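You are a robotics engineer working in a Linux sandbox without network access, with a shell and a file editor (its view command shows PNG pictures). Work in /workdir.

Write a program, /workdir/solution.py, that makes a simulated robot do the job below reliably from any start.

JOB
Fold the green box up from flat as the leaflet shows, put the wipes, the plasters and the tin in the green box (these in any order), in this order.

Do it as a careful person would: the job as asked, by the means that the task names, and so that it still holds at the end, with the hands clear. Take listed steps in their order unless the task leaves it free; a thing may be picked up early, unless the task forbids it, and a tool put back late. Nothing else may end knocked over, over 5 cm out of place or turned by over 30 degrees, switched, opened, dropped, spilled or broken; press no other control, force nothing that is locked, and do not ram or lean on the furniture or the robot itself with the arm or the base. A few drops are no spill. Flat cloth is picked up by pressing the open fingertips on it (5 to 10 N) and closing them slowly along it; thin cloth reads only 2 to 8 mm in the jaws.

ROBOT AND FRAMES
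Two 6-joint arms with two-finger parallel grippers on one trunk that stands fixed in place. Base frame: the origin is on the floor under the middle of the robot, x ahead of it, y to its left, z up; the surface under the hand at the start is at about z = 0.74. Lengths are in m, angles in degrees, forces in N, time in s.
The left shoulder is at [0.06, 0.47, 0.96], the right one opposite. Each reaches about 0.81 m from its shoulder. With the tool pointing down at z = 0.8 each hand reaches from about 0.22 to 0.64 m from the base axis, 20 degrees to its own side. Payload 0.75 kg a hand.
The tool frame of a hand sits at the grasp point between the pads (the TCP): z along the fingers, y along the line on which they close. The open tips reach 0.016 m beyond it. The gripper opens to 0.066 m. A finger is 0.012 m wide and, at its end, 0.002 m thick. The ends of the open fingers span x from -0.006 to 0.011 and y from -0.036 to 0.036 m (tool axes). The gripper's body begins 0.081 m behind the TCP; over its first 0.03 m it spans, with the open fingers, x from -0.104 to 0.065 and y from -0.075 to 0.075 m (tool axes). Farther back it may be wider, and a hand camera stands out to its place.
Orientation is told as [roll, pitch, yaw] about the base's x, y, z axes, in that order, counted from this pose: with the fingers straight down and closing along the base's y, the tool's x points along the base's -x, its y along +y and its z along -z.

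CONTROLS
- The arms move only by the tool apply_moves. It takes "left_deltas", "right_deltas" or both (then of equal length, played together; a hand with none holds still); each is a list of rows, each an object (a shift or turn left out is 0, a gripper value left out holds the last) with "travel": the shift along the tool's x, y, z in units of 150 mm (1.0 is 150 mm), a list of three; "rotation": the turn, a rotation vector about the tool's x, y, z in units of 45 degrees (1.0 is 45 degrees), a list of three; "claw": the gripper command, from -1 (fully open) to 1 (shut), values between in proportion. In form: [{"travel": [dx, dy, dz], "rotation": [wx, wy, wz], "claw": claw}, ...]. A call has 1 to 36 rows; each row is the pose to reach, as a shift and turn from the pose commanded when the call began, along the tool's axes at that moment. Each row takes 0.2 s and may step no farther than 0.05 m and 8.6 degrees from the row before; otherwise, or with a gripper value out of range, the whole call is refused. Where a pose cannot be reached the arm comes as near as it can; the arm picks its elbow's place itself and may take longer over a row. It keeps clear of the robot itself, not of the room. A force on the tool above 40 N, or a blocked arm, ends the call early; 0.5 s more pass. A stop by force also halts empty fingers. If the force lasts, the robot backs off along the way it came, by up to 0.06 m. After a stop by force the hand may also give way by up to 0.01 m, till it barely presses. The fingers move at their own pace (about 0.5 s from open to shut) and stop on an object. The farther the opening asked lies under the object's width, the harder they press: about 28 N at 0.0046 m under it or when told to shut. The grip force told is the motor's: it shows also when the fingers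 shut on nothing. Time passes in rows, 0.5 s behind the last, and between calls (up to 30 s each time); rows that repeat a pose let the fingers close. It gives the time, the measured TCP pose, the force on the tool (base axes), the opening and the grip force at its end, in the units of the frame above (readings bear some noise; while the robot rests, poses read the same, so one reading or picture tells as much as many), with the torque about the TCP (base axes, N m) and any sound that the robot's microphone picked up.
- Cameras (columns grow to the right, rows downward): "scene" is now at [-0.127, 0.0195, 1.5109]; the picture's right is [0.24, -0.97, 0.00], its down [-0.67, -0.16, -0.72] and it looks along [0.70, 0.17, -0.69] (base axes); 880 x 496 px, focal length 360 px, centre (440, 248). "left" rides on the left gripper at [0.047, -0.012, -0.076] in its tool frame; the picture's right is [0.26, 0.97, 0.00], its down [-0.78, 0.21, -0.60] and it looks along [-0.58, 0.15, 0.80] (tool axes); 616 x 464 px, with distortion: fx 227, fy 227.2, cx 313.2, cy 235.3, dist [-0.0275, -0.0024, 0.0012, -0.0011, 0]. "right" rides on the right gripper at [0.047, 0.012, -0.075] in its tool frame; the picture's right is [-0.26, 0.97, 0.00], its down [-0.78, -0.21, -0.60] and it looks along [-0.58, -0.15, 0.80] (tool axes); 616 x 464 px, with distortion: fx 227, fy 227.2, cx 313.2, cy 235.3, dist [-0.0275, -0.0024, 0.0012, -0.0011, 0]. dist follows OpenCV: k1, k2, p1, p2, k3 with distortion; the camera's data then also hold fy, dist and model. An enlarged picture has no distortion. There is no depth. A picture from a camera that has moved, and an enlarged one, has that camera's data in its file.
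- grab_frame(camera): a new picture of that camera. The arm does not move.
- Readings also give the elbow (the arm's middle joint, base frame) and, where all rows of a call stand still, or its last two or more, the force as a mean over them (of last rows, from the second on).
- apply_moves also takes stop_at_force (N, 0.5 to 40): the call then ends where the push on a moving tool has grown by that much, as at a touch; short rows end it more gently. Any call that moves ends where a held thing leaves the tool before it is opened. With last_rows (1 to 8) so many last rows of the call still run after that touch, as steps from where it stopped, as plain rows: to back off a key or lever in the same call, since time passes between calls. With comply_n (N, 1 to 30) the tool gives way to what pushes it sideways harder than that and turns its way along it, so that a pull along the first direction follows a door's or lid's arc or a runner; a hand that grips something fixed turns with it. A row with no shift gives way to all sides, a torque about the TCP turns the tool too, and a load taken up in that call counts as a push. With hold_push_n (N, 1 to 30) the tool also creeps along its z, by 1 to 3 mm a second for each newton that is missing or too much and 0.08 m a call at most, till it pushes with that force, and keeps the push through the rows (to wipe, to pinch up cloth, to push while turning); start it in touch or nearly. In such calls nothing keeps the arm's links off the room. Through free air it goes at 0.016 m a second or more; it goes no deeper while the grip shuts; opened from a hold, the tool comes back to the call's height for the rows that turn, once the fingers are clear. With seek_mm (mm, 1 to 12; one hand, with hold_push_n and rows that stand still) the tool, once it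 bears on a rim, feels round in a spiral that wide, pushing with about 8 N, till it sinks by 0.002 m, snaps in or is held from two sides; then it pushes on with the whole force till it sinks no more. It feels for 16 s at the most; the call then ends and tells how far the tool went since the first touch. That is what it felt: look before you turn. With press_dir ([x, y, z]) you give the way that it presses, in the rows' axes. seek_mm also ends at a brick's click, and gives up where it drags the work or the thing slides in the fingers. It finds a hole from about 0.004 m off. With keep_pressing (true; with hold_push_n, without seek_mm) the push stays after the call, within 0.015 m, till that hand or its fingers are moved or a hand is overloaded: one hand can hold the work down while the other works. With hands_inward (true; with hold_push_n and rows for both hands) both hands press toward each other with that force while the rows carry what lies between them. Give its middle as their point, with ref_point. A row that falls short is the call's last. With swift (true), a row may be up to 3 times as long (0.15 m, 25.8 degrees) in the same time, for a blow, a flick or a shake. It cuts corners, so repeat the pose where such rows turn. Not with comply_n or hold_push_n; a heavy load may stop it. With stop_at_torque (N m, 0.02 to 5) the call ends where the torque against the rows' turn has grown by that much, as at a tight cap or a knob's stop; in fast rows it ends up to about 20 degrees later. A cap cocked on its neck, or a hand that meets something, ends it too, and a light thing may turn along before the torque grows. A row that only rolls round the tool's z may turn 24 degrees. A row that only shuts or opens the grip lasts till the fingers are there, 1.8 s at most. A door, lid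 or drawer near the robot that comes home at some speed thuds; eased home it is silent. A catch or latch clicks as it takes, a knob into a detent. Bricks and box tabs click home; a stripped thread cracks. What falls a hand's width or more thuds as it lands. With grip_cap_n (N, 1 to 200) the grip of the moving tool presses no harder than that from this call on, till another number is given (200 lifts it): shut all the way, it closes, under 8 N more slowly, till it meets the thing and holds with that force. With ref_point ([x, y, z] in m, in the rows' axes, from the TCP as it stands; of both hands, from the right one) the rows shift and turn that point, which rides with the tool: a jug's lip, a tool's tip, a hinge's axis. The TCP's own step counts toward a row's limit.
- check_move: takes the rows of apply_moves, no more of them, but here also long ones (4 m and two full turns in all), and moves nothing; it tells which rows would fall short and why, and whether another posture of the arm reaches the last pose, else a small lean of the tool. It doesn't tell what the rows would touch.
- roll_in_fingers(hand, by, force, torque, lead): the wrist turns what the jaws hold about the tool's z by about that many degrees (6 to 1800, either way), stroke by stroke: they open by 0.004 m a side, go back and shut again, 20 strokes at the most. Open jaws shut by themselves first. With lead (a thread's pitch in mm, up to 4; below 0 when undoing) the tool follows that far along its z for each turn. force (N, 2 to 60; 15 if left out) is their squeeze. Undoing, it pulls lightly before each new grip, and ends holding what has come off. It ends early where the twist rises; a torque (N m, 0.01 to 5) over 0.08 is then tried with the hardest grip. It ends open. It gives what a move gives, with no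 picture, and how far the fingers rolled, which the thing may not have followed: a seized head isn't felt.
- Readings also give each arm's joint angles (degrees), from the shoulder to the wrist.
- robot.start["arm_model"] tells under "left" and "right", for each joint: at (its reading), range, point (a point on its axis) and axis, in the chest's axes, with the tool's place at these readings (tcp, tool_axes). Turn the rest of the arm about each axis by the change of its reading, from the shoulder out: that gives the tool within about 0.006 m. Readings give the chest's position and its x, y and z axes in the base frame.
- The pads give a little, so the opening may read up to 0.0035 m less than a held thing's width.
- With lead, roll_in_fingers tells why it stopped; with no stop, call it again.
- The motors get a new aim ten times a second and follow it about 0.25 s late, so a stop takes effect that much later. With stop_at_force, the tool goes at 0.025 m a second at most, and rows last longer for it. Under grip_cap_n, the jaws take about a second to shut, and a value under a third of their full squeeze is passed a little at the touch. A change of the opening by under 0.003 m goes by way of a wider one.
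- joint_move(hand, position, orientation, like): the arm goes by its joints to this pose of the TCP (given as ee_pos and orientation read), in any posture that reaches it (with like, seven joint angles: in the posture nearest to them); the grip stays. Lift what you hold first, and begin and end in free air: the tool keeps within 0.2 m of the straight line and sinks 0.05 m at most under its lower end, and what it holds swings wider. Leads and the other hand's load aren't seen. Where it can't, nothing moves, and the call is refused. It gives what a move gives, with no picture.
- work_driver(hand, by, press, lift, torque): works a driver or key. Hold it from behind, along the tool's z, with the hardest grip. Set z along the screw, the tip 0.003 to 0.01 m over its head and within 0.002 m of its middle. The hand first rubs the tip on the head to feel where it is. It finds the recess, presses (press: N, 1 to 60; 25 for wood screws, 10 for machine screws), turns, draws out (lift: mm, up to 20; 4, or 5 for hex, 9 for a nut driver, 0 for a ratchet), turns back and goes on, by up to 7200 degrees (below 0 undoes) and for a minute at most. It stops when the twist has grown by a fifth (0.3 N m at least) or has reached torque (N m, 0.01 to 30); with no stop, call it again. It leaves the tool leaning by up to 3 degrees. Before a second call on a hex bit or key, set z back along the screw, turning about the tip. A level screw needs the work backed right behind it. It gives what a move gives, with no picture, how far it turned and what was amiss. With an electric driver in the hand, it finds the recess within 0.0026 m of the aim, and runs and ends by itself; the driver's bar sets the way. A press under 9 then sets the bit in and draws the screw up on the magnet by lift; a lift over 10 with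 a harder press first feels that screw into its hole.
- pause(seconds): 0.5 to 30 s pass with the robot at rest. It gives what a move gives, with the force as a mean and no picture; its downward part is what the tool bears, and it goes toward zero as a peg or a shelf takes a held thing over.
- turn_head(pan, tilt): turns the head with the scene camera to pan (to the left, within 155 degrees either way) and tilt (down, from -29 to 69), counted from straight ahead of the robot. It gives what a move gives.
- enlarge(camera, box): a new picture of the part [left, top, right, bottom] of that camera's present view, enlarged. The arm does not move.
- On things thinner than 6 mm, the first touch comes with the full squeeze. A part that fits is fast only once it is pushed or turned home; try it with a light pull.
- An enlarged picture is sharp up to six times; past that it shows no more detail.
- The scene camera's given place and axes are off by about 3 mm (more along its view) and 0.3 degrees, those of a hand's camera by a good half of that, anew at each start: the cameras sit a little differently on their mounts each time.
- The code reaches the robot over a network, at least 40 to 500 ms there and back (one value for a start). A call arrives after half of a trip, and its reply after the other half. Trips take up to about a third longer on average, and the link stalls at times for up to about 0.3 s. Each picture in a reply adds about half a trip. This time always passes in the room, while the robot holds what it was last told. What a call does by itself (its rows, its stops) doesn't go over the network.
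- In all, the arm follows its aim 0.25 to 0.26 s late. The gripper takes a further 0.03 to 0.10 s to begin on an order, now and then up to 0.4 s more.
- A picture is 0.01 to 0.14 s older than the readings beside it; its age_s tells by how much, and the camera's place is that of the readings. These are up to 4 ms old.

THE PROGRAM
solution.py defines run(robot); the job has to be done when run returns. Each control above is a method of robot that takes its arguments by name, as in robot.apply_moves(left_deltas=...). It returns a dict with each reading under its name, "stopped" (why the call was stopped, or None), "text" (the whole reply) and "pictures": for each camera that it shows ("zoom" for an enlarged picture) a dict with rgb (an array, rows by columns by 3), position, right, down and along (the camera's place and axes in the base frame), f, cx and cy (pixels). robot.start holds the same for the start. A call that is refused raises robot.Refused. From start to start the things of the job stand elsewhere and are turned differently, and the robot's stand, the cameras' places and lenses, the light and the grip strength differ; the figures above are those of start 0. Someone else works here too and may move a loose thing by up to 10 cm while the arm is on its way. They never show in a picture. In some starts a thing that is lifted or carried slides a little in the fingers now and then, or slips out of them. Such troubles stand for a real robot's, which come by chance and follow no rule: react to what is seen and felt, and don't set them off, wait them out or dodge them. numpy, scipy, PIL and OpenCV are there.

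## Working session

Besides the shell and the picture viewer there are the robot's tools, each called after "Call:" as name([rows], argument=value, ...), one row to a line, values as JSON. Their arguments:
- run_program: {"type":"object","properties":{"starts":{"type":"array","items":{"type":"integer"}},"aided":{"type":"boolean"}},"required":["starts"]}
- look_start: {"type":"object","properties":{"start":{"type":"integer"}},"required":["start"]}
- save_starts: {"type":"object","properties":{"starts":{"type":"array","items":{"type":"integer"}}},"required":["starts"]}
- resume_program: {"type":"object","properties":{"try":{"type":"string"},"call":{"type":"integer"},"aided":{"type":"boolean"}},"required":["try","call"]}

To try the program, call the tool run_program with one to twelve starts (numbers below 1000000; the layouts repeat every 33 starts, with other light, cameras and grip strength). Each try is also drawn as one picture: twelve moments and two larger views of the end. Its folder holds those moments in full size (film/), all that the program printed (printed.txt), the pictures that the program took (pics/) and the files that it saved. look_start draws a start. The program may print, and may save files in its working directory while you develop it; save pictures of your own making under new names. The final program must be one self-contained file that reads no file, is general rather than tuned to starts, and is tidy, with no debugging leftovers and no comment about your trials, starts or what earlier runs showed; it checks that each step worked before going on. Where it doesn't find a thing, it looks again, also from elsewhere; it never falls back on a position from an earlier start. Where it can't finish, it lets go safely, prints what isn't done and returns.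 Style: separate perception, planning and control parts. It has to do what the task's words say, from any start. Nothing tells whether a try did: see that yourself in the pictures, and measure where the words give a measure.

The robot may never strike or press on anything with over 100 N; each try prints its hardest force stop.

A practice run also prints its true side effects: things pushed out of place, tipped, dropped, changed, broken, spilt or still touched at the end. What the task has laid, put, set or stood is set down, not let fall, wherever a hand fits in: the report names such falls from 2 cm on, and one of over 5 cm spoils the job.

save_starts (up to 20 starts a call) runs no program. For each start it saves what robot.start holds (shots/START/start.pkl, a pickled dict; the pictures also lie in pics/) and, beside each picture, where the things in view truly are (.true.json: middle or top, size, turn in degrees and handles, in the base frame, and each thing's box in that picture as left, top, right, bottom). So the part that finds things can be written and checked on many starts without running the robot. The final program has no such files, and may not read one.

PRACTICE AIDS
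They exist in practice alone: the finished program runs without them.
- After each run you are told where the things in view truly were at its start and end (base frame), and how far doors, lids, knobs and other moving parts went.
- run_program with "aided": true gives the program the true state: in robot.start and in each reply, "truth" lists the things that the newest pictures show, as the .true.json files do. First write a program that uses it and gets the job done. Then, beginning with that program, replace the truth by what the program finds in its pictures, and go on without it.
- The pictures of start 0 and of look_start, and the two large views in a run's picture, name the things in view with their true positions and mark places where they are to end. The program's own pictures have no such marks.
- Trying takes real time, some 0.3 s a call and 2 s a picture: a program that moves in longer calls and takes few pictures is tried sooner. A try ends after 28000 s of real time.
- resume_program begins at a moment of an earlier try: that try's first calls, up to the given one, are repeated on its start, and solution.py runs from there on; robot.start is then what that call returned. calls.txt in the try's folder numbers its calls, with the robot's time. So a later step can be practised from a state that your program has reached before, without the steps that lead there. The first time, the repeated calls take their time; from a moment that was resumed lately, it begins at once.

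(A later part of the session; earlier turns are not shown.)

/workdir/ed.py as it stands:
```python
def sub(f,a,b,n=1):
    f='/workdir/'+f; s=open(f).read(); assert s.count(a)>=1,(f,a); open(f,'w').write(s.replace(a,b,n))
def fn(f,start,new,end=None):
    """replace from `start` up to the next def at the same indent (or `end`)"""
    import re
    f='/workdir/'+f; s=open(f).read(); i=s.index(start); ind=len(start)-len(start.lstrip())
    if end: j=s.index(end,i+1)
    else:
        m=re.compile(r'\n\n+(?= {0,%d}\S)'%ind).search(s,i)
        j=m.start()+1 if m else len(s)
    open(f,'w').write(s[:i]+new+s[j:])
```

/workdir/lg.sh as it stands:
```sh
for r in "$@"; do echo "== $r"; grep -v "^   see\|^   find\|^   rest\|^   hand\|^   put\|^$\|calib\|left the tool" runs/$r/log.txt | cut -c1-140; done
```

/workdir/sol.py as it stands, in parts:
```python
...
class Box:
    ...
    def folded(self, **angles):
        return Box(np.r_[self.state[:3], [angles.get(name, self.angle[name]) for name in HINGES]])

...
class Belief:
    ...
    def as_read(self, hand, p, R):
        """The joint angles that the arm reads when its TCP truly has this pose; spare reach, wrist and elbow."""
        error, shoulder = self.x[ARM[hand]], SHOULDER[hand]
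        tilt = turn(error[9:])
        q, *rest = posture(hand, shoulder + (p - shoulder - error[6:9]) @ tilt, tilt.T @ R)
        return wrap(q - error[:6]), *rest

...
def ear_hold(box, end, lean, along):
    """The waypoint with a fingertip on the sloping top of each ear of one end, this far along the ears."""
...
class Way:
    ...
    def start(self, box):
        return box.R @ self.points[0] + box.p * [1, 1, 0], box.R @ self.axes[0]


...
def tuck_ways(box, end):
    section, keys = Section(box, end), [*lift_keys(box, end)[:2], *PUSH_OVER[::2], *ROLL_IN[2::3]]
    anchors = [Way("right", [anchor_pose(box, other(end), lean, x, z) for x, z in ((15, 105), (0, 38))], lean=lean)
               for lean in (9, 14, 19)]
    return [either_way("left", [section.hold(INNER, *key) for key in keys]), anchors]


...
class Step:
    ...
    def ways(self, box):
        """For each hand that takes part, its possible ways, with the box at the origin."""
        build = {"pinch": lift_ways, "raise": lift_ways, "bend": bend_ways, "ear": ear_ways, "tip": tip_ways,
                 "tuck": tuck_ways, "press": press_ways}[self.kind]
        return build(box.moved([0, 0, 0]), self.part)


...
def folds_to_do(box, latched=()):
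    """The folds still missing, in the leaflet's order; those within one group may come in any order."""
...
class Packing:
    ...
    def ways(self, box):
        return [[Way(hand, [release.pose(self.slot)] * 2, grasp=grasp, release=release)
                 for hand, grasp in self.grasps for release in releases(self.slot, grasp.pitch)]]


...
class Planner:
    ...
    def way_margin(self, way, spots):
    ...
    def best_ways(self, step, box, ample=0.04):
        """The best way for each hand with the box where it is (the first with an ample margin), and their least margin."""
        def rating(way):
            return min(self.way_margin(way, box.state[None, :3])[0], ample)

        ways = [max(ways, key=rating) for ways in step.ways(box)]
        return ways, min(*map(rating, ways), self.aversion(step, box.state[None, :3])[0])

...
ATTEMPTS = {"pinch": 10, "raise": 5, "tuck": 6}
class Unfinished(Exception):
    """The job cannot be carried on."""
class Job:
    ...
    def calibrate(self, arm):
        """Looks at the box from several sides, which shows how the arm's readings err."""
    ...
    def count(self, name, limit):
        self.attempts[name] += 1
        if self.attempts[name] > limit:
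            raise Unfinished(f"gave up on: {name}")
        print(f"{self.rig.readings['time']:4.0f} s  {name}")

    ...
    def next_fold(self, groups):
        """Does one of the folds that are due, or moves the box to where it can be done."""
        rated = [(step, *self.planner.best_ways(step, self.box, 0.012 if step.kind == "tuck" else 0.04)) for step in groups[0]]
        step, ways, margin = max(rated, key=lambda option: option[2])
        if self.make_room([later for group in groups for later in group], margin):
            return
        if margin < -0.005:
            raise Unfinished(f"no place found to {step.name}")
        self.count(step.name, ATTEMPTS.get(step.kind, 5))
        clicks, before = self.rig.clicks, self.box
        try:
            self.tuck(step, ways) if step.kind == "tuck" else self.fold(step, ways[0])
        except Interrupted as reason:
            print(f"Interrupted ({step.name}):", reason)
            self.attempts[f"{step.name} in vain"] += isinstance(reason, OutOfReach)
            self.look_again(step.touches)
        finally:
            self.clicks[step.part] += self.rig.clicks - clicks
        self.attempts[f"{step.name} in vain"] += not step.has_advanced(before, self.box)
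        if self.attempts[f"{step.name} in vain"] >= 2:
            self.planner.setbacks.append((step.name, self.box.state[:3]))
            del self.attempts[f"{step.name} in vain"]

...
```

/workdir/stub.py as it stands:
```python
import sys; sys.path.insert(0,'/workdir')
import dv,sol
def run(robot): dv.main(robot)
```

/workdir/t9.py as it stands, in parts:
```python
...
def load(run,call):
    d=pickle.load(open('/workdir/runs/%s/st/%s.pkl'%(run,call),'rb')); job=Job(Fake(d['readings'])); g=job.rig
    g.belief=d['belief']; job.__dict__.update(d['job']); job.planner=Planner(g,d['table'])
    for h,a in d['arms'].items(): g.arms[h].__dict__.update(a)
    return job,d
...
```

```bash
cd /workdir; sh lg.sh 097_start1988 097_start1993 097_start1991 | grep -v "^ *[0-9]* s  " | cut -c1-130
```

```text
== 097_start1988
17 t25 move {'x': 0} -> [404. 279. -63.] | (286,255,-63) 
39 t65 pinch B  | (360,268,-63) 
59 t95 pinch B  | (357,267,-63) B18
77 t124 pinch B  | (353,265,-63) B28
97 t155 raise B  | (354,267,-64) B37
111 t176 bend B  | (345,264,-65) B56
124 t199 pinch F  | (343,264,-65) B77
  !! 135 [('left hand out of reach, approached as far as the arm can', "row 2 (row 2: the arm would meet the robot's body; short b
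Interrupted (pinch F): a pose was not reached
147 t238 move {'wall': 'B'} -> [376. 243. -80.] | (344,263,-65) B77
160 t258 pinch F  | (373,249,-80) B77
177 t287 pinch F  | (375,249,-80) F19 B77
196 t317 pinch F  | (380,248,-80) F31 B76
215 t346 raise F  | (385,248,-80) F37 B76
229 t367 bend F  | (397,249,-80) F57 B76
244 t398 ear RF  | (400,249,-80) F78 B76
259 t422 ear LB  | (393,252,-77) F77 RF78 B76
273 t447 ear LF  | (397,250,-75) F77 RF78 B76 LB79
286 t473 move {'wall': 'B'} -> [306. 240. -78.] | (394,245,-78) F75 LF78 RF78 B76 LB79
300 t499 ear RB  | (305,246,-78) F75 LF78 RF78 B76 LB79
313 t521 tip L {'wall': 'B'} | (311,252,-82) F75 LF78 RF78 B77 LB79 RB78
326 t547 move {'wall': 'B'} -> [ 448.  249. -112.] | (311,253,-82) F73 LF77 RF78 B78 LB78 RB78 Lo45
338 t567 tip R {'wall': 'F'} | (446,253,-111) F73 LF77 RF78 B78 LB78 RB78 Lo44
350 t595 move {'wall': 'F'} -> [360. 172. -97.] | (450,252,-111) F73 LF77 RF77 B74 LB78 RB77 Lo44 Ro45
362 t614 tuck L {'lean': 9} | (362,177,-96) F71 LF77 RF77 B74 LB78 RB77 Lo44 Ro44
Interrupted (tuck L): out of reach
403 t683 move {'wall': 'B'} -> [ 333.  142. -111.] | (362,177,-96) F72 LF77 RF78 B76 LB78 RB78 Lo44 Ro44
416 t706 tuck L {'lean': 9} | (332,145,-111) F72 LF77 RF78 B76 LB78 RB78 Lo44 Ro44
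  !! 462 [('heard', 'click, click')]
472 t795 move {'wall': 'F'} -> [360. 125.  39.] | (330,145,-111) F89? LF90 RF85 B87 LB90 RB83 Lo90 Lt80 Li99 Ro44
486 t833 tuck R {'lean': 9} | (361,131,39) F89 LF90 RF85 B87 LB90 RB83 Lo90 Lt81 Li99 Ro44
  !! 525 [('heard', 'click, click')]
547 t931 move {'wall': 'F'} -> [363. 114.  10.] | (363,134,40) F88? LF90? RF90? B87 LB90? RB90 Lo90? Lt81? Li98? Ro90? Rt80 Ri99?
562 t970 pack tin left spin300 p-34 r0 w66 slot[ 58. -12.] | (364,119,10) F88? LF90? RF90? B87? LB90? RB90? Lo90? Lt81? Li98? Ro90
   set 592 t[57 -9 16]
595 t1008 pack plasters left spin180 p-24 r0 w60 slot[ 2. 15.] | (366,111,11) F88 LF90 RF90 B87 LB90? RB90 Lo90 Lt81 Li98 Ro90 Rt8
   set 617 t[ 65 -11  16] p[ 1 14 14]y0
620 t1046 pack wipes right spin0 p-24 r0 w64 slot[-50.   0.] | (368,111,11) F88 LF90 RF90 B87 LB90? RB90 Lo90 Lt81 Li98 Ro90 Rt80 
   set 644 t[ 62 -10  16] p[17 20 14]y0 w[-40   2  17]y-1
Done: the box is folded and holds all three goods.
END 657 t1097 (360,107,9) F88? LF90? RF90? B87? LB90? RB90? Lo90? Lt81? Li98? Ro90? Rt80? Ri99?
== 097_start1993
17 t22 move {'x': 0} -> [397. 265. -13.] | (319,101,-13) 
30 t48 pinch B  | (390,244,-12) 
46 t71 pinch B  | (383,258,-11) 
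66 t97 move {'x': 0} -> [365. 227. -11.] | (375,272,-11) 
78 t112 move {'x': 0} -> [357. 214. -11.] | (368,246,-11) 
90 t126 pinch B  | (360,223,-10) 
107 t149 pinch B  | (360,222,-10) B20
126 t173 pinch B  | (361,222,-10) B30
144 t197 bend B  | (361,223,-11) B64
160 t217 pinch F  | (361,222,-10) B76
180 t243 pinch F  | (361,225,-11) F18 B76
200 t268 pinch F  | (360,229,-11) F29 B76
218 t292 bend F  | (358,229,-10) F62 B73
233 t314 ear LB  | (356,230,-9) F75 B73
246 t333 ear RF  | (366,245,-3) F75 B77 LB75
261 t360 ear LF  | (358,238,3) F73 RF77 B76 LB75
275 t382 move {'wall': 'F'} -> [413. 218.  73.] | (364,236,-2) F73 LF76 RF77 B76 LB75
288 t398 ear RB  | (408,221,73) F73 LF76 RF77 B76 LB75
301 t418 move {'wall': 'F'} -> [404. 114. 249.] | (400,222,70) F73 LF76 RF76 B76 LB75 RB77
312 t438 tip L {'wall': 'F'} | (401,120,-111) F73 LF76 RF76 B76 LB75 RB77
325 t457 move {'wall': 'F'} -> [448. 206. 249.] | (400,119,-110) F72 LF76 RF76 B72 LB75 RB77 Lo44
339 t479 tip R {'wall': 'F'} | (442,207,-110) F72 LF76 RF76 B72 LB75 RB77 Lo44
353 t500 move {'wall': 'F'} -> [373. 144. 279.] | (444,207,-110) F72 LF76 RF76 B71 LB75 RB76 Lo44 Ro45
367 t517 tuck L {'lean': 9} | (370,148,-80) F68 LF76 RF76 B71 LB75 RB76 Lo44 Ro44
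Interrupted (tuck L): out of reach
410 t571 move {'wall': 'B'} -> [345. 116. 264.] | (371,149,-80) F69 LF76 RF77 B74 LB74 RB77 Lo44 Ro44
423 t592 tuck L {'lean': 9} | (341,119,-96) F69 LF76 RF77 B73 LB74 RB77 Lo44 Ro44
  !! 470 [('heard', 'click, click')]
480 t664 move {'wall': 'F'} -> [345.  84. 414.] | (342,117,-96) F89? LF90 RF85 B89 LB90 RB86 Lo90 Lt80 Li99 Ro44
495 t699 tuck R {'lean': 9} | (340,86,54) F89 LF90 RF85 B89 LB90 RB86 Lo90 Lt80 Li99 Ro44
  !! 530 [('heard', 'click, click')]
552 t773 move {'wall': 'F'} -> [328.  67. 384.] | (340,85,54) F89? LF90? RF90? B89? LB90? RB90? Lo90? Lt82? Li98? Ro90? Rt80? Ri99
567 t799 pack tin right spin60 p-34 r0 w66 slot[ 58. -12.] | (328,70,24) F89? LF90? RF90? B89? LB90? RB90? Lo90? Lt82? Li98? Ro90?
   set 596 t[60 -8 16]
599 t833 pack plasters right spin0 p24 r0 w60 slot[ 4. 15.] | (330,64,25) F88? LF90? RF90? B89? LB90? RB90? Lo90? Lt82? Li98? Ro90
   set 629 t[65 -7 16] p[-2 16 14]y0
632 t868 pack wipes right spin0 p0 r0 w64 slot[-50.   3.] | (336,66,25) F88 LF90 RF90? B89 LB90 RB90 Lo90 Lt82 Li98 Ro90 Rt80 Ri99
   set 658 t[64 -7 16] p[18 18 14]y0 w[-42   4  17]y0
Done: the box is folded and holds all three goods.
END 681 t913 (327,62,24) F88? LF90? RF90? B89? LB90? RB90? Lo90? Lt82? Li98? Ro90? Rt80? Ri99?
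== 097_start1991
17 t21 pinch B  | (269,182,-65) 
  !! stop 32 stopped in row 6 (left hand): the force on the tool passed its limit at 40 N (the readings are from after the  l[  0.
Interrupted (pinch B): stopped in row 6 (left hand): the force on the tool passed its limit at 40 N (the readings are from after t
43 t57 pinch B  | (268,182,-65) B12
61 t83 pinch B  | (266,181,-65) B24
80 t109 pinch B  | (265,181,-65) B32
100 t135 move {'wall': 'B'} -> [ 357.  316. -229.] | (263,181,-64) B64
  !! 111 [('left hand out of reach, approached as far as the arm can', "row 1 (row 1: the arm can't take that pose from this postu
  !! resync 119 left [-25.   7. -19.]
126 t175 bend B  | (352,301,145) B63 RB-29
139 t195 pinch F  | (356,302,144) B78 RB-28
157 t221 pinch F  | (354,302,144) F18 B78 RB-27
176 t247 pinch F  | (351,300,145) F29 B78 RB-26
197 t275 raise F  | (349,296,145) F37 B78 RB-25
212 t293 bend F  | (348,285,143) F55 B77 RB-24
227 t315 ear LF  | (349,284,143) F77 B76 RB-27
240 t340 ear RF  | (348,294,138) F77 LF76 B76 RB-29
252 t361 ear LB  | (361,296,144) F76 LF76 RF76 B75 RB-27
267 t391 move {'wall': 'B'} -> [301. 252. -78.] | (355,295,147) F76 LF76 RF76 B75 LB78 RB-26
280 t412 ear RB  | (297,248,-78) F76 LF76 RF76 B73 LB77 RB-26
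  !! resync 285 left [ 8.  1. 10.]
  !! resync 286 left [ 8.  1. 10.]
  !! resync 287 left [ 9. -0. 10.]
  !! resync 288 left [ 9. -0. 10.]
  !! resync 289 left [ 9. -1. 10.]
  !! resync 290 left [ 9. -1. 10.]
Interrupted (ear RB): no card between the fingers
303 t438 ear RB  | (290,249,-78) F76 LF76 RF76 B78 LB77 RB-25
315 t462 tip L {'wall': 'B'} | (297,258,-83) F76 LF76 RF76 B76 LB77 RB77
329 t486 move {'wall': 'B'} -> [ 454.  260. -113.] | (299,258,-83) F72 LF75 RF76 B76 LB77 RB77 Lo44
341 t503 tip R {'wall': 'F'} | (449,258,-112) F72 LF75 RF76 B76 LB77 RB77 Lo44
353 t528 move {'wall': 'F'} -> [351. 183. -98.] | (451,256,-113) F72 LF75 RF75 B72 LB77 RB76 Lo44 Ro44
367 t546 tuck L {'lean': 14} | (347,181,-97) F70 LF75 RF75 B72 LB77 RB76 Lo44 Ro44
  !! 428 [('heard', 'click, click')]
438 t640 move {'wall': 'F'} -> [352. 136.  37.] | (348,179,-97) F88? LF90 RF84 B89 LB90 RB85 Lo90 Lt80 Li99 Ro44
453 t676 tuck R {'lean': 9} | (350,135,37) F88 LF90 RF84 B89 LB90 RB85 Lo90 Lt80 Li99 Ro43
  !! 483 [('heard', 'click, click')]
505 t747 pack tin left spin300 p-34 r0 w66 slot[ 58. -12.] | (348,133,38) F87? LF90? RF90? B88 LB90? RB90 Lo90? Lt83? Li96? Ro90? 
   set 529 t[ 55 -10  16]
532 t782 pack plasters left spin0 p24 r0 w60 slot[ 2. 15.] | (351,129,38) F87 LF90? RF90 B88 LB90? RB90 Lo90 Lt83 Li96 Ro90 Rt80 R
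   set 557 t[ 65 -11  16] p[-2 13 14]y1
560 t818 pack wipes right spin180 p24 r0 w64 slot[-50.   0.] | (352,130,38) F87 LF90? RF90 B88 LB90 RB90 Lo90 Lt83 Li96 Ro90 Rt80 
   set 586 t[ 65 -10  16] p[15 20 14]y6 w[-41  -2  17]y2
Done: the box is folded and holds all three goods.
END 599 t860 (348,125,35) F87? LF90? RF90? B88 LB90? RB90 Lo90? Lt83? Li96? Ro90? Rt80 Ri99?
```

```bash
cd /workdir; awk '$1>=362 && $1<=395' runs/097_start1988/trace.txt | cut -c1-170; echo; awk '$1>=367 && $1<=400' runs/097_start1993/trace.txt | cut -c1-170; cat > t10.py <<'EOF'
from t9 import *
for run,call in (('097_start1988',362),('097_start1993',367)):
    job,d=load(run,call); P=job.planner; box=job.box
    s=folds_to_do(box,[])[0][0]; ways,m=P.best_ways(s,box,0.012); print(s.name,m,[P.way_margin(w,box.state[None,:3]) for w in ways], ways[1].options)
    for along in (42,46,52):
      for b in (box,box.folded(RF=91,RB=91),box.folded(RF=91,RB=91,F=89,B=89)):
        p,R,w=ear_hold(b,'R',9,along); 
        for RR in (R,):
            q,spare=job.rig.belief.as_read('right',p-RR@TIP,RR)[:2]; print(along,(p*1e3).round(),q.round(),'%.0f'%(spare*1e3),'w%.0f'%(w*1e3))
    p,R=ways[1].start(box); print(job.rig.belief.as_read('right',p-R@TIP,R)[:2], job.rig.belief.x[ARM['right']].round(3))
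EOF
python3 t10.py
```

```text
363 l [264.6 182.4 852.5] w30.0 g0 F-0,0,-1 (362,177,-96) F71 LF77 RF77? B74? LB78 RB77? Lo44 Ro44? 
365 r [ 294.3 -450.2 1030.6] w65.9 g0 F-2,-4,-1 (362,177,-96) F71 LF77 RF77 B74 LB78 RB77 Lo44 Ro44 
368 r [298.5  45.1 876.1] w65.9 g0 F1,1,0 (362,177,-96) F71 LF77? RF77 B74 LB78? RB77 Lo44? Ro44 
371 r [458.5 -88.4 873.1] w65.9 g0 F1,-2,0 (362,177,-96) F71 LF77 RF77 B74 LB78? RB77 Lo44? Ro44 
374 r [104.3  79.2 874.8] w65.9 g0 F-2,-4,-0 (362,177,-96) F71 LF77 RF77 B74 LB78 RB77 Lo44 Ro44 
377 l [ 268.8  500.3 1063.3] w30.0 g0 F1,-0,1 (362,177,-96) F71 LF77 RF77 B74? LB78 RB77 Lo44 Ro44 
378 r [337.9  33.3 876.7] w65.9 g0 F-3,-5,-0 (362,177,-96) F71 LF77? RF77 B74 LB78 RB77 Lo44 Ro44 
382 r [349.6  59.6 856. ] w65.9 g0 F-3,-5,-0 (362,177,-96) F71 LF77? RF77 B74 LB78 RB77 Lo44 Ro44 
383 r [348.4  67.4 807.3] w65.9 g0 F-0,-0,1 (362,177,-96) F71 LF77? RF77 B74 LB78 RB77 Lo44 Ro44 
384 r [349.2  68.7 800.6] w65.3 g0 F-3,-5,6 (362,177,-96) F71 LF77? RF76 B75 LB78 RB76 Lo44 Ro44 
385 r [348.4  67.4 798.4] w65.4 g0 F-4,-6,9 (362,177,-96) F71 LF77? RF78 B75 LB78 RB77 Lo44 Ro44 
386 r [348.8  69.  798.5] w60.8 g0 F-4,-7,9 (362,177,-96) F73 LF77? RF82 B76 LB78 RB81 Lo44 Ro44 
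387 r [349.3  71.8 797.9] w60.7 g0 F-3,-6,10 (362,177,-96) F73 LF77? RF86 B76 LB78 RB85 Lo44 Ro44 
388 l [389.1 401.  852.4] w30.0 g0 F-0,-0,-1 (362,177,-96) F72 LF77? RF87 B76 LB78 RB85 Lo44 Ro44 
389 l [391.6 412.6 881.4] w66.1 g0 F2,0,-1 (362,177,-96) F72 LF77? RF87 B76 LB78 RB85 Lo44 Ro44 
390 l [391.9 412.8 882.7] w66.1 g0 F-1,1,-1 (362,177,-96) F72 LF77? RF87 B76 LB78 RB85 Lo44 Ro44 
391 l [391.7 412.7 882.9] w66.1 g0 F-1,-0,-2 (362,177,-96) F72 LF77? RF87 B76 LB78? RB85 Lo44 Ro44 
392 r [349.9  75.6 798.1] w62.2 g0 F2,4,-1 (362,177,-96) F72 LF77? RF78 B76 LB78 RB78 Lo44 Ro44 
393 r [349.   73.8 831.5] w66.3 g0 F-2,-3,-0 (362,177,-96) F72 LF77? RF78 B76 LB78 RB78 Lo44 Ro44 
395 r [348.1  71.4 827.4] w66.3 g0 F2,1,-0 (362,177,-96) F72 LF77 RF78 B76 LB78 RB78 Lo44 Ro44 

368 l [273.4 129.6 852. ] w29.9 g0 F1,0,2 (370,148,-80) F68? LF76 RF76? B71? LB75 RB76? Lo44 Ro44? 
370 r [ 294.7 -449.7 1030.9] w66.0 g0 F-2,-3,0 (370,148,-80) F68 LF76 RF76 B71 LB75 RB76 Lo44 Ro44 
373 r [307.1  23.9 872.8] w66.0 g0 F-2,-3,0 (370,148,-80) F68 LF76? RF76 B71 LB75? RB76 Lo44? Ro44 
376 r [471.2 -54.1 877.6] w66.0 g0 F-0,3,0 (370,148,-80) F68 LF76 RF76 B71? LB75 RB76 Lo44 Ro44 
379 r [161.  109.9 882.4] w66.0 g0 F2,4,-0 (370,148,-80) F68 LF76 RF76 B71 LB75 RB76 Lo44 Ro44 
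382 l [ 266.3  499.9 1060.5] w29.9 g0 F1,-0,1 (370,148,-80) F68 LF76 RF76 B71? LB75 RB76 Lo44 Ro44 
383 r [342.5   4.1 869.9] w66.0 g0 F-4,-5,-0 (370,148,-80) F68 LF76? RF76 B71 LB75 RB76 Lo44 Ro44 
387 r [394.6  32.3 854.7] w66.0 g0 F-3,-4,1 (370,148,-80) F68 LF76? RF76 B71 LB75 RB76 Lo44 Ro44 
388 r [390.7  38.5 809.2] w66.0 g0 F-1,-2,0 (370,148,-80) F68 LF76? RF76 B71 LB75 RB76 Lo44 Ro44 
389 r [391.1  40.1 809.2] w66.0 g0 F-2,-1,-0 (370,148,-80) F68 LF76? RF76 B71 LB75 RB76 Lo44 Ro44 
390 r [390.6  40.3 809. ] w65.8 g0 F-3,-5,3 (370,148,-80) F68 LF76? RF76 B72 LB75 RB76 Lo44 Ro44 
391 r [389.5  39.7 800.9] w65.3 g0 F-1,-0,9 (371,148,-80) F68 LF76? RF76 B73 LB75 RB77 Lo44 Ro44 
392 r [388.1  40.3 800. ] w61.6 g0 F-5,-6,9 (371,148,-80) F70 LF76? RF77 B75 LB75 RB78 Lo44 Ro44 
393 r [388.2  41.3 799.2] w61.5 g0 F-5,-6,11 (371,148,-80) F70 LF76? RF83 B74 LB75 RB84 Lo44 Ro44 
394 r [387.7  45.8 799.8] w61.5 g0 F-3,-5,13 (371,148,-80) F69 LF76? RF87 B74 LB75 RB88 Lo44 Ro44 
395 l [339.6 373.3 853.3] w29.9 g0 F-0,0,-2 (371,148,-80) F69 LF76? RF87 B74 LB75 RB89 Lo44 Ro44 
396 l [341.  381.3 882.6] w65.7 g0 F0,0,-1 (371,149,-80) F69 LF76? RF88 B74 LB74 RB89 Lo44 Ro44 
397 l [341.5 381.4 883.9] w65.7 g0 F2,-0,-0 (371,149,-80) F69 LF76? RF88 B74 LB74 RB89 Lo44 Ro44 
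398 l [340.2 382.  883.5] w65.7 g0 F1,-0,-2 (371,149,-80) F69 LF76? RF88 B74 LB74 RB89 Lo44 Ro44 
399 r [386.8  49.7 800.3] w62.2 g0 F0,1,-2 (371,149,-80) F69 LF76? RF77 B74 LB74 RB77 Lo44 Ro44 
400 r [388.   46.9 824.7] w65.8 g0 F-2,-2,-1 (371,149,-80) F69 LF76? RF77 B74 LB74 RB77 Lo44 Ro44 
tuck L 0.012 [array([0.04]), array([0.01])] {'lean': 9}
42 [350.  68. 799.] [ 60.  59.  40.   4.  73. -24.] 19 w67
42 [351.  79. 799.] [ 61.  64.  31.   4.  77. -23.] 9 w65
42 [352.  79. 791.] [ 61.  64.  33.   4.  75. -23.] 11 w39
46 [350.  67. 798.] [ 60.  59.  41.   4.  72. -24.] 20 w59
46 [351.  79. 798.] [ 61.  64.  31.   4.  77. -23.] 9 w56
46 [352.  79. 789.] [ 61.  64.  33.   4.  75. -23.] 11 w31
52 [350.  66. 796.] [ 60.  59.  41.   5.  72. -24.] 21 w46
52 [351.  79. 797.] [ 61.  64.  31.   5.  77. -23.] 9 w43
52 [352.  79. 786.] [ 61.  64.  33.   4.  75. -23.] 11 w19
(array([ 60.2 ,  53.54,  40.49,   3.61,  77.71, -23.69]), 0.019531268378995104) [0. 0. 0. 0. 0. 0. 0. 0. 0. 0. 0. 0.]
tuck L 0.012 [array([0.05]), array([0.01])] {'lean': 9}
42 [390.  41. 800.] [ 55.  61.  37.   7.  76. -45.] 15 w74
42 [388.  53. 801.] [ 56.  65.  28.   7.  81. -44.] 6 w71
42 [389.  53. 791.] [ 56.  65.  31.   6.  78. -44.] 9 w39
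46 [390.  40. 799.] [ 55.  61.  37.   7.  76. -45.] 15 w65
46 [388.  53. 800.] [ 56.  66.  27.   7.  82. -44.] 5 w62
46 [389.  53. 789.] [ 56.  65.  31.   6.  78. -44.] 9 w31
52 [390.  39. 798.] [ 55.  61.  37.   8.  77. -46.] 15 w52
52 [388.  53. 799.] [ 55.  67.  24.   8.  83. -44.] 4 w49
52 [389.  53. 786.] [ 56.  65.  31.   6.  77. -44.] 9 w19
(array([ 54.61,  55.93,  35.86,   6.34,  81.79, -44.9 ]), 0.013856929473079038) [0. 0. 0. 0. 0. 0. 0. 0. 0. 0. 0. 0.]
```

```bash
cd /workdir; cat > e1.py <<'EOF'
from ed import *
sub('src/e_plan.py','for x, z in ((15, 105), (0, 38))], lean=lean)','for x, z in ((15, 105), (-5, 60), (0, 38))],')
sub('src/e_plan.py','''               for lean in (9, 14, 19)]''','''                   lean=lean) for lean in (9, 14, 19)]''')
sub('src/h_job.py','''            raise Unfinished(f"no place found to {step.name}")
        self.count(step.name, ATTEMPTS.get(step.kind, 5))''','''            raise Unfinished(f"no place found to {step.name}")
        if step.kind == "tuck" and "right" not in self.calibrated:
            return self.calibrate(self.right)
        self.count(step.name, ATTEMPTS.get(step.kind, 5))''')
EOF
python3 e1.py; python3 build.py; grep -n "anchors = " -A2 sol.py; cp stub.py solution.py;  (python3 t2.py $(seq 0 16) > v/p1.txt 2>&1 & python3 t2.py $(seq 17 32) > v/p2.txt 2>&1; wait); cat v/p1.txt v/p2.txt | grep -c . ; cat v/p1.txt v/p2.txt | grep '!\|NOROUTE\|Trace'; cat v/p1.txt v/p2.txt | grep -o 'm[0-9]*) tu' | sort | uniq -c | tr '\n' ' '
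```

```text
903:    anchors = [Way("right", [anchor_pose(box, other(end), lean, x, z) for x, z in ((15, 105), (-5, 60), (0, 38))],
904-                   lean=lean) for lean in (9, 14, 19)]
905-    return [either_way("left", [section.hold(INNER, *key) for key in keys]), anchors]
33
      1 m30) tu       1 m32) tu       1 m36) tu       1 m37) tu      14 m40) tu      12 m41) tu       9 m42) tu       5 m43) tu       2 m44) tu       4 m45) tu       2 m46) tu       4 m47) tu       1 m48) tu       2 m53) tu 
```

Call:
run_program(starts=[2018,1997,1998,1999,2002,2003,2004,2006,2007,2008,2010,2012], aided=true)

```text
start 2018: the program ran to its end; ended at 751 s after 570 calls; force stops 0; side effects: none; picture: runs/099_start2018/film.png
truly, at the start (base frame, m): green box middle [0.307, 0.175, 0.741], turned -82.0 degrees; wipes middle [0.439, -0.076, 0.762], turned -51.0 degrees; green box inside top [0.311, 0.176, 0.743], turned -82.0 degrees; plasters middle [0.498, -0.022, 0.759], turned -48.0 degrees; tin middle [0.557, 0.032, 0.761], turned -48.0 degrees; green box right inner wall middle [0.335, -0.014, 0.741], turned to 0.0 degrees (shut 90.0, open 0.0); green box right wall top middle [0.33, 0.017, 0.741], turned to 0.0 degrees (shut 90.0, open 0.0); green box back wall middle [0.397, 0.188, 0.741], turned to 0.0 degrees (shut 90.0, open 0.0); green box right outer wall middle [0.326, 0.049, 0.741], turned to 0.0 degrees (shut 90.0, open 0.0); green box left back ear middle [0.378, 0.309, 0.741], turned to 0.0 degrees (shut 90.0, open 0.0); green box left outer wall middle [0.289, 0.302, 0.741], turned to 0.0 degrees (shut 90.0, open 0.0); green box right front ear middle [0.237, 0.042, 0.741], turned to 0.0 degrees (shut 90.0, open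 0.0); green box right back ear middle [0.413, 0.067, 0.741], turned to 0.0 degrees (shut 90.0, open 0.0); small bamboo board middle [0.502, -0.019, 0.743], turned -48.0 degrees; green box left wall top middle [0.284, 0.334, 0.741], turned to 0.0 degrees (shut 90.0, open 0.0); green box front wall middle [0.218, 0.162, 0.741], turned to 0.0 degrees (shut 90.0, open 0.0)
truly, at the end (base frame, m): green box middle [0.349, 0.167, 0.741], turned 24.0 degrees; wipes middle [0.439, -0.076, 0.762], turned -51.0 degrees; green box inside top [0.348, 0.17, 0.743], turned 24.0 degrees; plasters middle [0.346, 0.18, 0.755], turned 114.0 degrees; tin middle [0.413, 0.183, 0.757], turned 30.0 degrees; box leaflet middle [0.437, 0.623, 0.873], turned -42.0 degrees; green box back wall middle [0.324, 0.224, 0.771], turned to 87.2 degrees (shut 90.0, open 0.0); green box right wall top middle [0.437, 0.205, 0.8], turned to 80.4 degrees (shut 90.0, open 0.0)
truly, parts that move: green box right inner wall turns from 90 (shut) to 0 (open) degrees: 0 at the start, 0 to 109.4 on the way, 98.8 at the end; green box right wall top turns from 90 (shut) to 0 (open) degrees: 0 at the start, 0 to 99.6 on the way, 80.4 at the end; green box back wall turns from 90 (shut) to 0 (open) degrees: 0 at the start, 0 to 137.8 on the way, 87.2 at the end; green box right outer wall turns from 90 (shut) to 0 (open) degrees: 0 at the start, 0 to 94.2 on the way, 89.6 at the end; green box left back ear turns from 90 (shut) to 0 (open) degrees: 0 at the start, -2.8 to 151.9 on the way, 89.5 at the end; green box left outer wall turns from 90 (shut) to 0 (open) degrees: 0 at the start, 0 to 93.9 on the way, 89.6 at the end; green box right front ear turns from 90 (shut) to 0 (open) degrees: 0 at the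 start, -4.5 to 150.3 on the way, 89.5 at the end; green box right back ear turns from 90 (shut) to 0 (open) degrees: 0 at the start, -2.8 to 151.5 on the way, 89.5 at the end
Interrupted (pinch F): a pose was not reached
Left for now: no way found to take the wipes
Left for now: no way found to take the wipes
Not done: putting the wipes in
END 570 t749 (349,167,24) F87? LF90? RF90? B87 LB90? RB90 Lo90? Lt81? Li98? Ro90? Rt80 Ri99?

start 1997: the program ran to its end; ended at 806 s after 544 calls; force stops 1, the hardest at 40 N; side effects: none; picture: runs/099_start1997/film.png
truly, at the start (base frame, m): green box middle [0.274, 0.273, 0.741], turned -59.0 degrees; wipes middle [0.437, -0.004, 0.762], turned -48.0 degrees; green box inside top [0.278, 0.275, 0.743], turned -59.0 degrees; plasters middle [0.493, 0.052, 0.759], turned -45.0 degrees; tin middle [0.55, 0.109, 0.761], turned -45.0 degrees; green box back wall middle [0.352, 0.32, 0.741], turned to 0.0 degrees (shut 90.0, open 0.0); green box left back ear middle [0.287, 0.424, 0.741], turned to 0.0 degrees (shut 90.0, open 0.0); green box right front ear middle [0.262, 0.122, 0.741], turned to 0.0 degrees (shut 90.0, open 0.0); green box right inner wall middle [0.374, 0.109, 0.741], turned to 0.0 degrees (shut 90.0, open 0.0); green box right wall top middle [0.358, 0.137, 0.741], turned to 0.0 degrees (shut 90.0, open 0.0); green box right outer wall middle [0.341, 0.164, 0.741], turned to 0.0 degrees (shut 90.0, open 0.0); green box left outer wall middle [0.208, 0.382, 0.741], turned to 0.0 degrees (shut 90.0, open 0.0); small bamboo board middle [0.497, 0.056, 0.743], turned -45.0 degrees; green box right back ear middle [0.414, 0.215, 0.741], turned to 0.0 degrees (shut 90.0,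 open 0.0); green box left inner wall middle [0.175, 0.437, 0.741], turned to 0.0 degrees (shut 90.0, open 0.0); green box front wall middle [0.197, 0.226, 0.741], turned to 0.0 degrees (shut 90.0, open 0.0)
truly, at the end (base frame, m): green box middle [0.323, 0.197, 0.741], turned -98.0 degrees; wipes middle [0.33, 0.236, 0.758], turned -8.0 degrees; green box inside top [0.327, 0.196, 0.743], turned -98.0 degrees; plasters middle [0.338, 0.175, 0.755], turned -8.0 degrees; tin middle [0.302, 0.134, 0.757], turned 96.0 degrees; green box left wall top middle [0.336, 0.291, 0.8], turned to 80.1 degrees (shut 90.0, open 0.0); green box left front ear middle [0.301, 0.296, 0.77], turned to 89.5 degrees (shut 90.0, open 0.0); green box left outer wall middle [0.336, 0.294, 0.771], turned to 89.6 degrees (shut 90.0, open 0.0); green box left inner wall middle [0.335, 0.287, 0.772], turned to 99.1 degrees (shut 90.0, open 0.0); box leaflet middle [0.481, 0.75, 0.873], turned -45.0 degrees; green box front wall middle [0.261, 0.205, 0.771], turned to 88.6 degrees (shut 90.0, open 0.0)
truly, parts that move: green box back wall turns from 90 (shut) to 0 (open) degrees: 0 at the start, 0 to 141.6 on the way, 87.1 at the end; green box left back ear turns from 90 (shut) to 0 (open) degrees: 0 at the start, -9.1 to 148.6 on the way, 89.5 at the end; green box right front ear turns from 90 (shut) to 0 (open) degrees: 0 at the start, -6.7 to 151.2 on the way, 89.5 at the end; green box right inner wall turns from 90 (shut) to 0 (open) degrees: 0 at the start, 0 to 98.8 on the way, 97.9 at the end; green box right wall top turns from 90 (shut) to 0 (open) degrees: 0 at the start, -0.1 to 99.5 on the way, 81.3 at the end; green box right outer wall turns from 90 (shut) to 0 (open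) degrees: 0 at the start, 0 to 94.9 on the way, 89.6 at the end; green box left outer wall turns from 90 (shut) to 0 (open) degrees: 0 at the start, 0 to 94.7 on the way, 89.6 at the end; green box right back ear turns from 90 (shut) to 0 (open) degrees: 0 at the start, -9.1 to 146.9 on the way, 89.5 at the end
Interrupted (pinch B): stopped in row 6 (left hand): the force on the tool passed its limit at 40 N (the readings are from after t
Done: the box is folded and holds all three goods.
END 544 t803 (323,197,-98) F89 LF90 RF90? B87? LB90 RB90? Lo90 Lt80 Li99 Ro90? Rt81? Ri98?

start 1998: the program ran to its end; ended at 987 s after 600 calls; force stops 1, the hardest at 40 N; side effects: none; picture: runs/099_start1998/film.png
truly, at the start (base frame, m): green box middle [0.299, 0.182, 0.741], turned -81.0 degrees; wipes middle [0.43, -0.078, 0.762], turned -51.0 degrees; green box inside top [0.303, 0.183, 0.743], turned -81.0 degrees; plasters middle [0.489, -0.024, 0.759], turned -48.0 degrees; tin middle [0.548, 0.03, 0.761], turned -47.0 degrees; green box right inner wall middle [0.33, -0.007, 0.741], turned to 0.0 degrees (shut 90.0, open 0.0); green box right wall top middle [0.324, 0.024, 0.741], turned to 0.0 degrees (shut 90.0, open 0.0); green box right front ear middle [0.23, 0.047, 0.741], turned to 0.0 degrees (shut 90.0, open 0.0); green box right outer wall middle [0.319, 0.056, 0.741], turned to 0.0 degrees (shut 90.0, open 0.0); green box right back ear middle [0.407, 0.076, 0.741], turned to 0.0 degrees (shut 90.0, open 0.0); green box back wall middle [0.389, 0.196, 0.741], turned to 0.0 degrees (shut 90.0, open 0.0); green box front wall middle [0.209, 0.168, 0.741], turned to 0.0 degrees (shut 90.0, open 0.0); small bamboo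 board middle [0.493, -0.021, 0.743], turned -47.0 degrees; green box left outer wall middle [0.279, 0.308, 0.741], turned to 0.0 degrees (shut 90.0, open 0.0); green box left back ear middle [0.368, 0.317, 0.741], turned to 0.0 degrees (shut 90.0, open 0.0); green box left front ear middle [0.191, 0.288, 0.741], turned to 0.0 degrees (shut 90.0, open 0.0)
truly, at the end (base frame, m): green box middle [0.339, 0.113, 0.741], turned 114.0 degrees; wipes middle [0.356, 0.069, 0.758], turned -154.0 degrees; green box inside top [0.335, 0.111, 0.743], turned 114.0 degrees; plasters middle [0.321, 0.107, 0.755], turned -154.0 degrees; tin middle [0.329, 0.162, 0.757], turned -52.0 degrees; box leaflet middle [0.488, 0.684, 0.873], turned -45.0 degrees; green box right wall top middle [0.3, 0.2, 0.8], turned to 80.5 degrees (shut 90.0, open 0.0); green box right front ear middle [0.333, 0.214, 0.771], turned to 89.5 degrees (shut 90.0, open 0.0); green box right outer wall middle [0.299, 0.203, 0.771], turned to 89.6 degrees (shut 90.0, open 0.0); green box right inner wall middle [0.302, 0.196, 0.772], turned to 98.7 degrees (shut 90.0, open 0.0); green box right back ear middle [0.268, 0.185, 0.771], turned to 89.5 degrees (shut 90.0, open 0.0)
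truly, parts that move: green box right inner wall turns from 90 (shut) to 0 (open) degrees: 0 at the start, 0 to 109.8 on the way, 98.7 at the end; green box right wall top turns from 90 (shut) to 0 (open) degrees: 0 at the start, -0.1 to 99.8 on the way, 80.5 at the end; green box right front ear turns from 90 (shut) to 0 (open) degrees: 0 at the start, -7 to 150.4 on the way, 89.5 at the end; green box right outer wall turns from 90 (shut) to 0 (open) degrees: 0 at the start, 0 to 93.1 on the way, 89.6 at the end; green box right back ear turns from 90 (shut) to 0 (open) degrees: 0 at the start, -5.3 to 151.1 on the way, 89.5 at the end; green box back wall turns from 90 (shut) to 0 (open) degrees: 0 at the start, 0 to 139.6 on the way, 87.2 at the end; green box front wall turns from 90 (shut) to 0 (open) degrees: 0 at the start, 0 to 141.1 on the way, 87.1 at the end; green box left outer wall turns from 90 (shut) to 0 (open) degrees: 0 at the start, 0 to 90.5 on the way, 89.5 at the end
Interrupted (pinch F): a pose was not reached
Interrupted (pinch F): stopped in row 6 (left hand): the force on the tool passed its limit at 40 N (the readings are from after t
Done: the box is folded and holds all three goods.
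END 600 t982 (339,113,114) F87? LF90? RF90 B87? LB90? RB90 Lo90? Lt82? Li97? Ro90 Rt80 Ri99

start 1999: the program ran to its end; ended at 918 s after 613 calls; force stops 1, the hardest at 40 N; side effects: none; picture: runs/099_start1999/film.png
truly, at the start (base frame, m): green box middle [0.329, 0.167, 0.741], turned -80.0 degrees; wipes middle [0.453, -0.155, 0.762], turned -56.0 degrees; green box inside top [0.333, 0.167, 0.743], turned -80.0 degrees; plasters middle [0.516, -0.107, 0.759], turned -53.0 degrees; tin middle [0.58, -0.059, 0.761], turned -53.0 degrees; green box front wall middle [0.24, 0.151, 0.741], turned to 0.0 degrees (shut 90.0, open 0.0); green box right outer wall middle [0.351, 0.041, 0.741], turned to 0.0 degrees (shut 90.0, open 0.0); green box back wall middle [0.418, 0.182, 0.741], turned to 0.0 degrees (shut 90.0, open 0.0); green box right front ear middle [0.262, 0.031, 0.741], turned to 0.0 degrees (shut 90.0, open 0.0); green box right wall top middle [0.356, 0.009, 0.741], turned to 0.0 degrees (shut 90.0, open 0.0); green box right back ear middle [0.438, 0.062, 0.741], turned to 0.0 degrees (shut 90.0, open 0.0); green box right inner wall middle [0.362, -0.022, 0.741], turned to 0.0 degrees (shut 90.0, open 0.0); green box left outer wall middle [0.307, 0.292, 0.741], turned to 0.0 degrees (shut 90.0, open 0.0); green box left front ear middle [0.22, 0.272, 0.741], turned to 0.0 degrees (shut 90.0, open 0.0); green box left back ear middle [0.396, 0.302, 0.741], turned to 0.0 degrees (shut 90.0, open 0.0); green box left wall top middle [0.301, 0.324, 0.741], turned to 0.0 degrees (shut 90.0, open 0.0)
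truly, at the end (base frame, m): green box middle [0.331, 0.026, 0.741], turned 30.0 degrees; wipes middle [0.294, 0.005, 0.758], turned -59.0 degrees; green box inside top [0.329, 0.03, 0.743], turned 30.0 degrees; plasters middle [0.34, 0.05, 0.755], turned -59.0 degrees; tin middle [0.391, 0.052, 0.757], turned -48.0 degrees; box leaflet middle [0.482, 0.598, 0.873], turned -45.0 degrees
truly, parts that move: green box front wall turns from 90 (shut) to 0 (open) degrees: 0 at the start, 0 to 139.8 on the way, 88.9 at the end; green box right outer wall turns from 90 (shut) to 0 (open) degrees: 0 at the start, 0 to 93.8 on the way, 89.6 at the end; green box back wall turns from 90 (shut) to 0 (open) degrees: 0 at the start, 0 to 138.5 on the way, 89.5 at the end; green box right front ear turns from 90 (shut) to 0 (open) degrees: 0 at the start, -4.9 to 149.6 on the way, 89.5 at the end; green box right wall top turns from 90 (shut) to 0 (open) degrees: 0 at the start, -0.1 to 99.2 on the way, 80.1 at the end; green box right back ear turns from 90 (shut) to 0 (open) degrees: 0 at the start, -3.1 to 151.3 on the way, 89.5 at the end; green box right inner wall turns from 90 (shut) to 0 (open) degrees: 0 at the start, 0 to 109.1 on the way, 99 at the end; green box left outer wall turns from 90 (shut) to 0 (open) degrees: 0 at the start, 0 to 93.7 on the way, 89.6 at the end
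Interrupted: stopped in row 9 (left hand): the force on the tool passed its limit at 40 N (the readings are from after the stop); 
Done: the box is folded and holds all three goods.
END 613 t917 (331,26,30) F89? LF90? RF90? B90? LB90? RB90? Lo90? Lt81? Li98? Ro90? Rt80? Ri99?

start 2002: the program ran to its end; ended at 834 s after 575 calls; force stops 0; side effects: none; picture: runs/099_start2002/film.png
truly, at the start (base frame, m): green box middle [0.297, 0.245, 0.741], turned -31.0 degrees; wipes middle [0.471, -0.099, 0.762], turned -47.0 degrees; green box inside top [0.299, 0.249, 0.743], turned -31.0 degrees; plasters middle [0.526, -0.042, 0.759], turned -44.0 degrees; tin middle [0.582, 0.016, 0.761], turned -44.0 degrees; small bamboo board middle [0.53, -0.038, 0.743], turned -44.0 degrees; green box right front ear middle [0.356, 0.106, 0.741], turned to 0.0 degrees (shut 90.0, open 0.0); green box back wall middle [0.344, 0.323, 0.741], turned to 0.0 degrees (shut 90.0, open 0.0); green box right back ear middle [0.448, 0.259, 0.741], turned to 0.0 degrees (shut 90.0, open 0.0); green box right outer wall middle [0.407, 0.18, 0.741], turned to 0.0 degrees (shut 90.0, open 0.0); green box right inner wall middle [0.462, 0.147, 0.741], turned to 0.0 degrees (shut 90.0, open 0.0); green box right wall top middle [0.434, 0.163, 0.741], turned to 0.0 degrees (shut 90.0, open 0.0); green box front wall middle [0.251, 0.168, 0.741], turned to 0.0 degrees (shut 90.0, open 0.0); green box left back ear middle [0.238, 0.385, 0.741], turned to 0.0 degrees (shut 90.0, open 0.0); green box left outer wall middle [0.188, 0.311, 0.741], turned to 0.0 degrees (shut 90.0, open 0.0); green box left wall top middle [0.16, 0.327, 0.741], turned to 0.0 degrees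 (shut 90.0, open 0.0)
truly, at the end (base frame, m): green box middle [0.359, 0.098, 0.741], turned 169.0 degrees; wipes middle [0.402, 0.106, 0.758], turned -103.0 degrees; green box inside top [0.358, 0.094, 0.743], turned 169.0 degrees; plasters middle [0.342, 0.08, 0.755], turned -96.0 degrees; tin middle [0.3, 0.118, 0.757], turned 157.0 degrees; box leaflet middle [0.434, 0.619, 0.873], turned -47.0 degrees
truly, parts that move: green box right front ear turns from 90 (shut) to 0 (open) degrees: 0 at the start, -1.4 to 150.4 on the way, 89.5 at the end; green box back wall turns from 90 (shut) to 0 (open) degrees: 0 at the start, 0 to 141.5 on the way, 87 at the end; green box right back ear turns from 90 (shut) to 0 (open) degrees: 0 at the start, -7.6 to 150.6 on the way, 89.5 at the end; green box right outer wall turns from 90 (shut) to 0 (open) degrees: 0 at the start, -0.1 to 94.6 on the way, 89.5 at the end; green box right inner wall turns from 90 (shut) to 0 (open) degrees: 0 at the start, 0 to 108.6 on the way, 97.4 at the end; green box right wall top turns from 90 (shut) to 0 (open) degrees: 0 at the start, -0.1 to 99.8 on the way, 81.8 at the end; green box front wall turns from 90 (shut) to 0 (open) degrees: 0 at the start, 0 to 134.9 on the way, 87.1 at the end; green box left back ear turns from 90 (shut) to 0 (open) degrees: 0 at the start, -7.6 to 153.2 on the way, 89.5 at the end
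Done: the box is folded and holds all three goods.
END 575 t831 (359,98,169) F87? LF90? RF90? B87? LB90? RB90? Lo90? Lt80? Li99? Ro90? Rt82? Ri97?

start 2003: the program ran to its end; ended at 992 s after 708 calls; force stops 0; side effects: none; picture: runs/099_start2003/film.png
truly, at the start (base frame, m): green box middle [0.321, 0.165, 0.741], turned -71.0 degrees; wipes middle [0.454, -0.176, 0.762], turned -47.0 degrees; green box inside top [0.325, 0.167, 0.743], turned -71.0 degrees; plasters middle [0.51, -0.118, 0.759], turned -44.0 degrees; tin middle [0.565, -0.06, 0.761], turned -44.0 degrees; green box right inner wall middle [0.382, -0.016, 0.741], turned to 0.0 degrees (shut 90.0, open 0.0); green box right wall top middle [0.372, 0.014, 0.741], turned to 0.0 degrees (shut 90.0, open 0.0); green box right front ear middle [0.275, 0.021, 0.741], turned to 0.0 degrees (shut 90.0, open 0.0); green box right outer wall middle [0.362, 0.045, 0.741], turned to 0.0 degrees (shut 90.0, open 0.0); small bamboo board middle [0.513, -0.114, 0.743], turned -44.0 degrees; green box right back ear middle [0.444, 0.078, 0.741], turned to 0.0 degrees (shut 90.0, open 0.0); green box front wall middle [0.235, 0.136, 0.741], turned to 0.0 degrees (shut 90.0, open 0.0); green box left front ear middle [0.197, 0.253, 0.741], turned to 0.0 degrees (shut 90.0, open 0.0); green box back wall middle [0.407, 0.194, 0.741], turned to 0.0 degrees (shut 90.0, open 0.0); green box left outer wall middle [0.28, 0.286, 0.741], turned to 0.0 degrees (shut 90.0, open 0.0); green box left wall top middle [0.27, 0.317, 0.741], turned to 0.0 degrees (shut 90.0, open 0.0)
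truly, at the end (base frame, m): green box middle [0.349, 0.023, 0.741], turned 32.0 degrees; wipes middle [0.313, 0.003, 0.758], turned -59.0 degrees; green box inside top [0.347, 0.027, 0.743], turned 32.0 degrees; plasters middle [0.354, 0.05, 0.755], turned 123.0 degrees; tin middle [0.409, 0.049, 0.757], turned -39.0 degrees; box leaflet middle [0.487, 0.593, 0.873], turned -46.0 degrees
truly, parts that move: green box right inner wall turns from 90 (shut) to 0 (open) degrees: 0 at the start, -0.1 to 110.3 on the way, 99.2 at the end; green box right wall top turns from 90 (shut) to 0 (open) degrees: 0 at the start, -0.1 to 97.9 on the way, 80 at the end; green box right front ear turns from 90 (shut) to 0 (open) degrees: 0 at the start, -5.3 to 151.9 on the way, 89.5 at the end; green box right outer wall turns from 90 (shut) to 0 (open) degrees: 0 at the start, -0.1 to 94.6 on the way, 89.6 at the end; green box right back ear turns from 90 (shut) to 0 (open) degrees: 0 at the start, -5.1 to 148.6 on the way, 89.5 at the end; green box front wall turns from 90 (shut) to 0 (open) degrees: 0 at the start, 0 to 140 on the way, 89.2 at the end; green box left front ear turns from 90 (shut) to 0 (open) degrees: 0 at the start, -5.3 to 151.1 on the way, 89.5 at the end; green box back wall turns from 90 (shut) to 0 (open) degrees: 0 at the start, 0 to 140 on the way, 85.7 at the end
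Interrupted (tip L): a pose was not reached
Done: the box is folded and holds all three goods.
END 708 t990 (349,23,32) F89? LF90? RF90? B86? LB90? RB90? Lo90? Lt82? Li98? Ro90? Rt80? Ri99?

start 2004: the program ran to its end; ended at 1186 s after 713 calls; force stops 0; side effects: wash basket was pushed out of place; picture: runs/099_start2004/film.png
truly, at the start (base frame, m): green box middle [0.303, 0.175, 0.741], turned -72.0 degrees; wipes middle [0.453, -0.158, 0.762], turned -54.0 degrees; green box inside top [0.307, 0.177, 0.743], turned -72.0 degrees; plasters middle [0.515, -0.107, 0.759], turned -51.0 degrees; tin middle [0.577, -0.057, 0.761], turned -51.0 degrees; green box right inner wall middle [0.362, -0.007, 0.741], turned to 0.0 degrees (shut 90.0, open 0.0); green box right wall top middle [0.352, 0.023, 0.741], turned to 0.0 degrees (shut 90.0, open 0.0); green box right outer wall middle [0.342, 0.054, 0.741], turned to 0.0 degrees (shut 90.0, open 0.0); green box right front ear middle [0.255, 0.032, 0.741], turned to 0.0 degrees (shut 90.0, open 0.0); small bamboo board middle [0.519, -0.104, 0.743], turned -51.0 degrees; green box right back ear middle [0.425, 0.087, 0.741], turned to 0.0 degrees (shut 90.0, open 0.0); green box back wall middle [0.389, 0.203, 0.741], turned to 0.0 degrees (shut 90.0, open 0.0); green box front wall middle [0.216, 0.148, 0.741], turned to 0.0 degrees (shut 90.0, open 0.0); green box left outer wall middle [0.264, 0.297, 0.741], turned to 0.0 degrees (shut 90.0, open 0.0); green box left back ear middle [0.35, 0.319, 0.741], turned to 0.0 degrees (shut 90.0, open 0.0); green box left front ear middle [0.18, 0.264, 0.741], turned to 0.0 degrees (shut 90.0, open 0.0)
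truly, at the end (base frame, m): green box middle [0.316, 0.017, 0.741], turned -55.0 degrees; wipes middle [0.292, 0.051, 0.758], turned -145.0 degrees; green box inside top [0.32, 0.019, 0.743], turned -55.0 degrees; plasters middle [0.341, 0.017, 0.755], turned -142.0 degrees; tin middle [0.344, -0.041, 0.757], turned -134.0 degrees; box leaflet middle [0.31, 0.679, 0.873], turned -81.0 degrees
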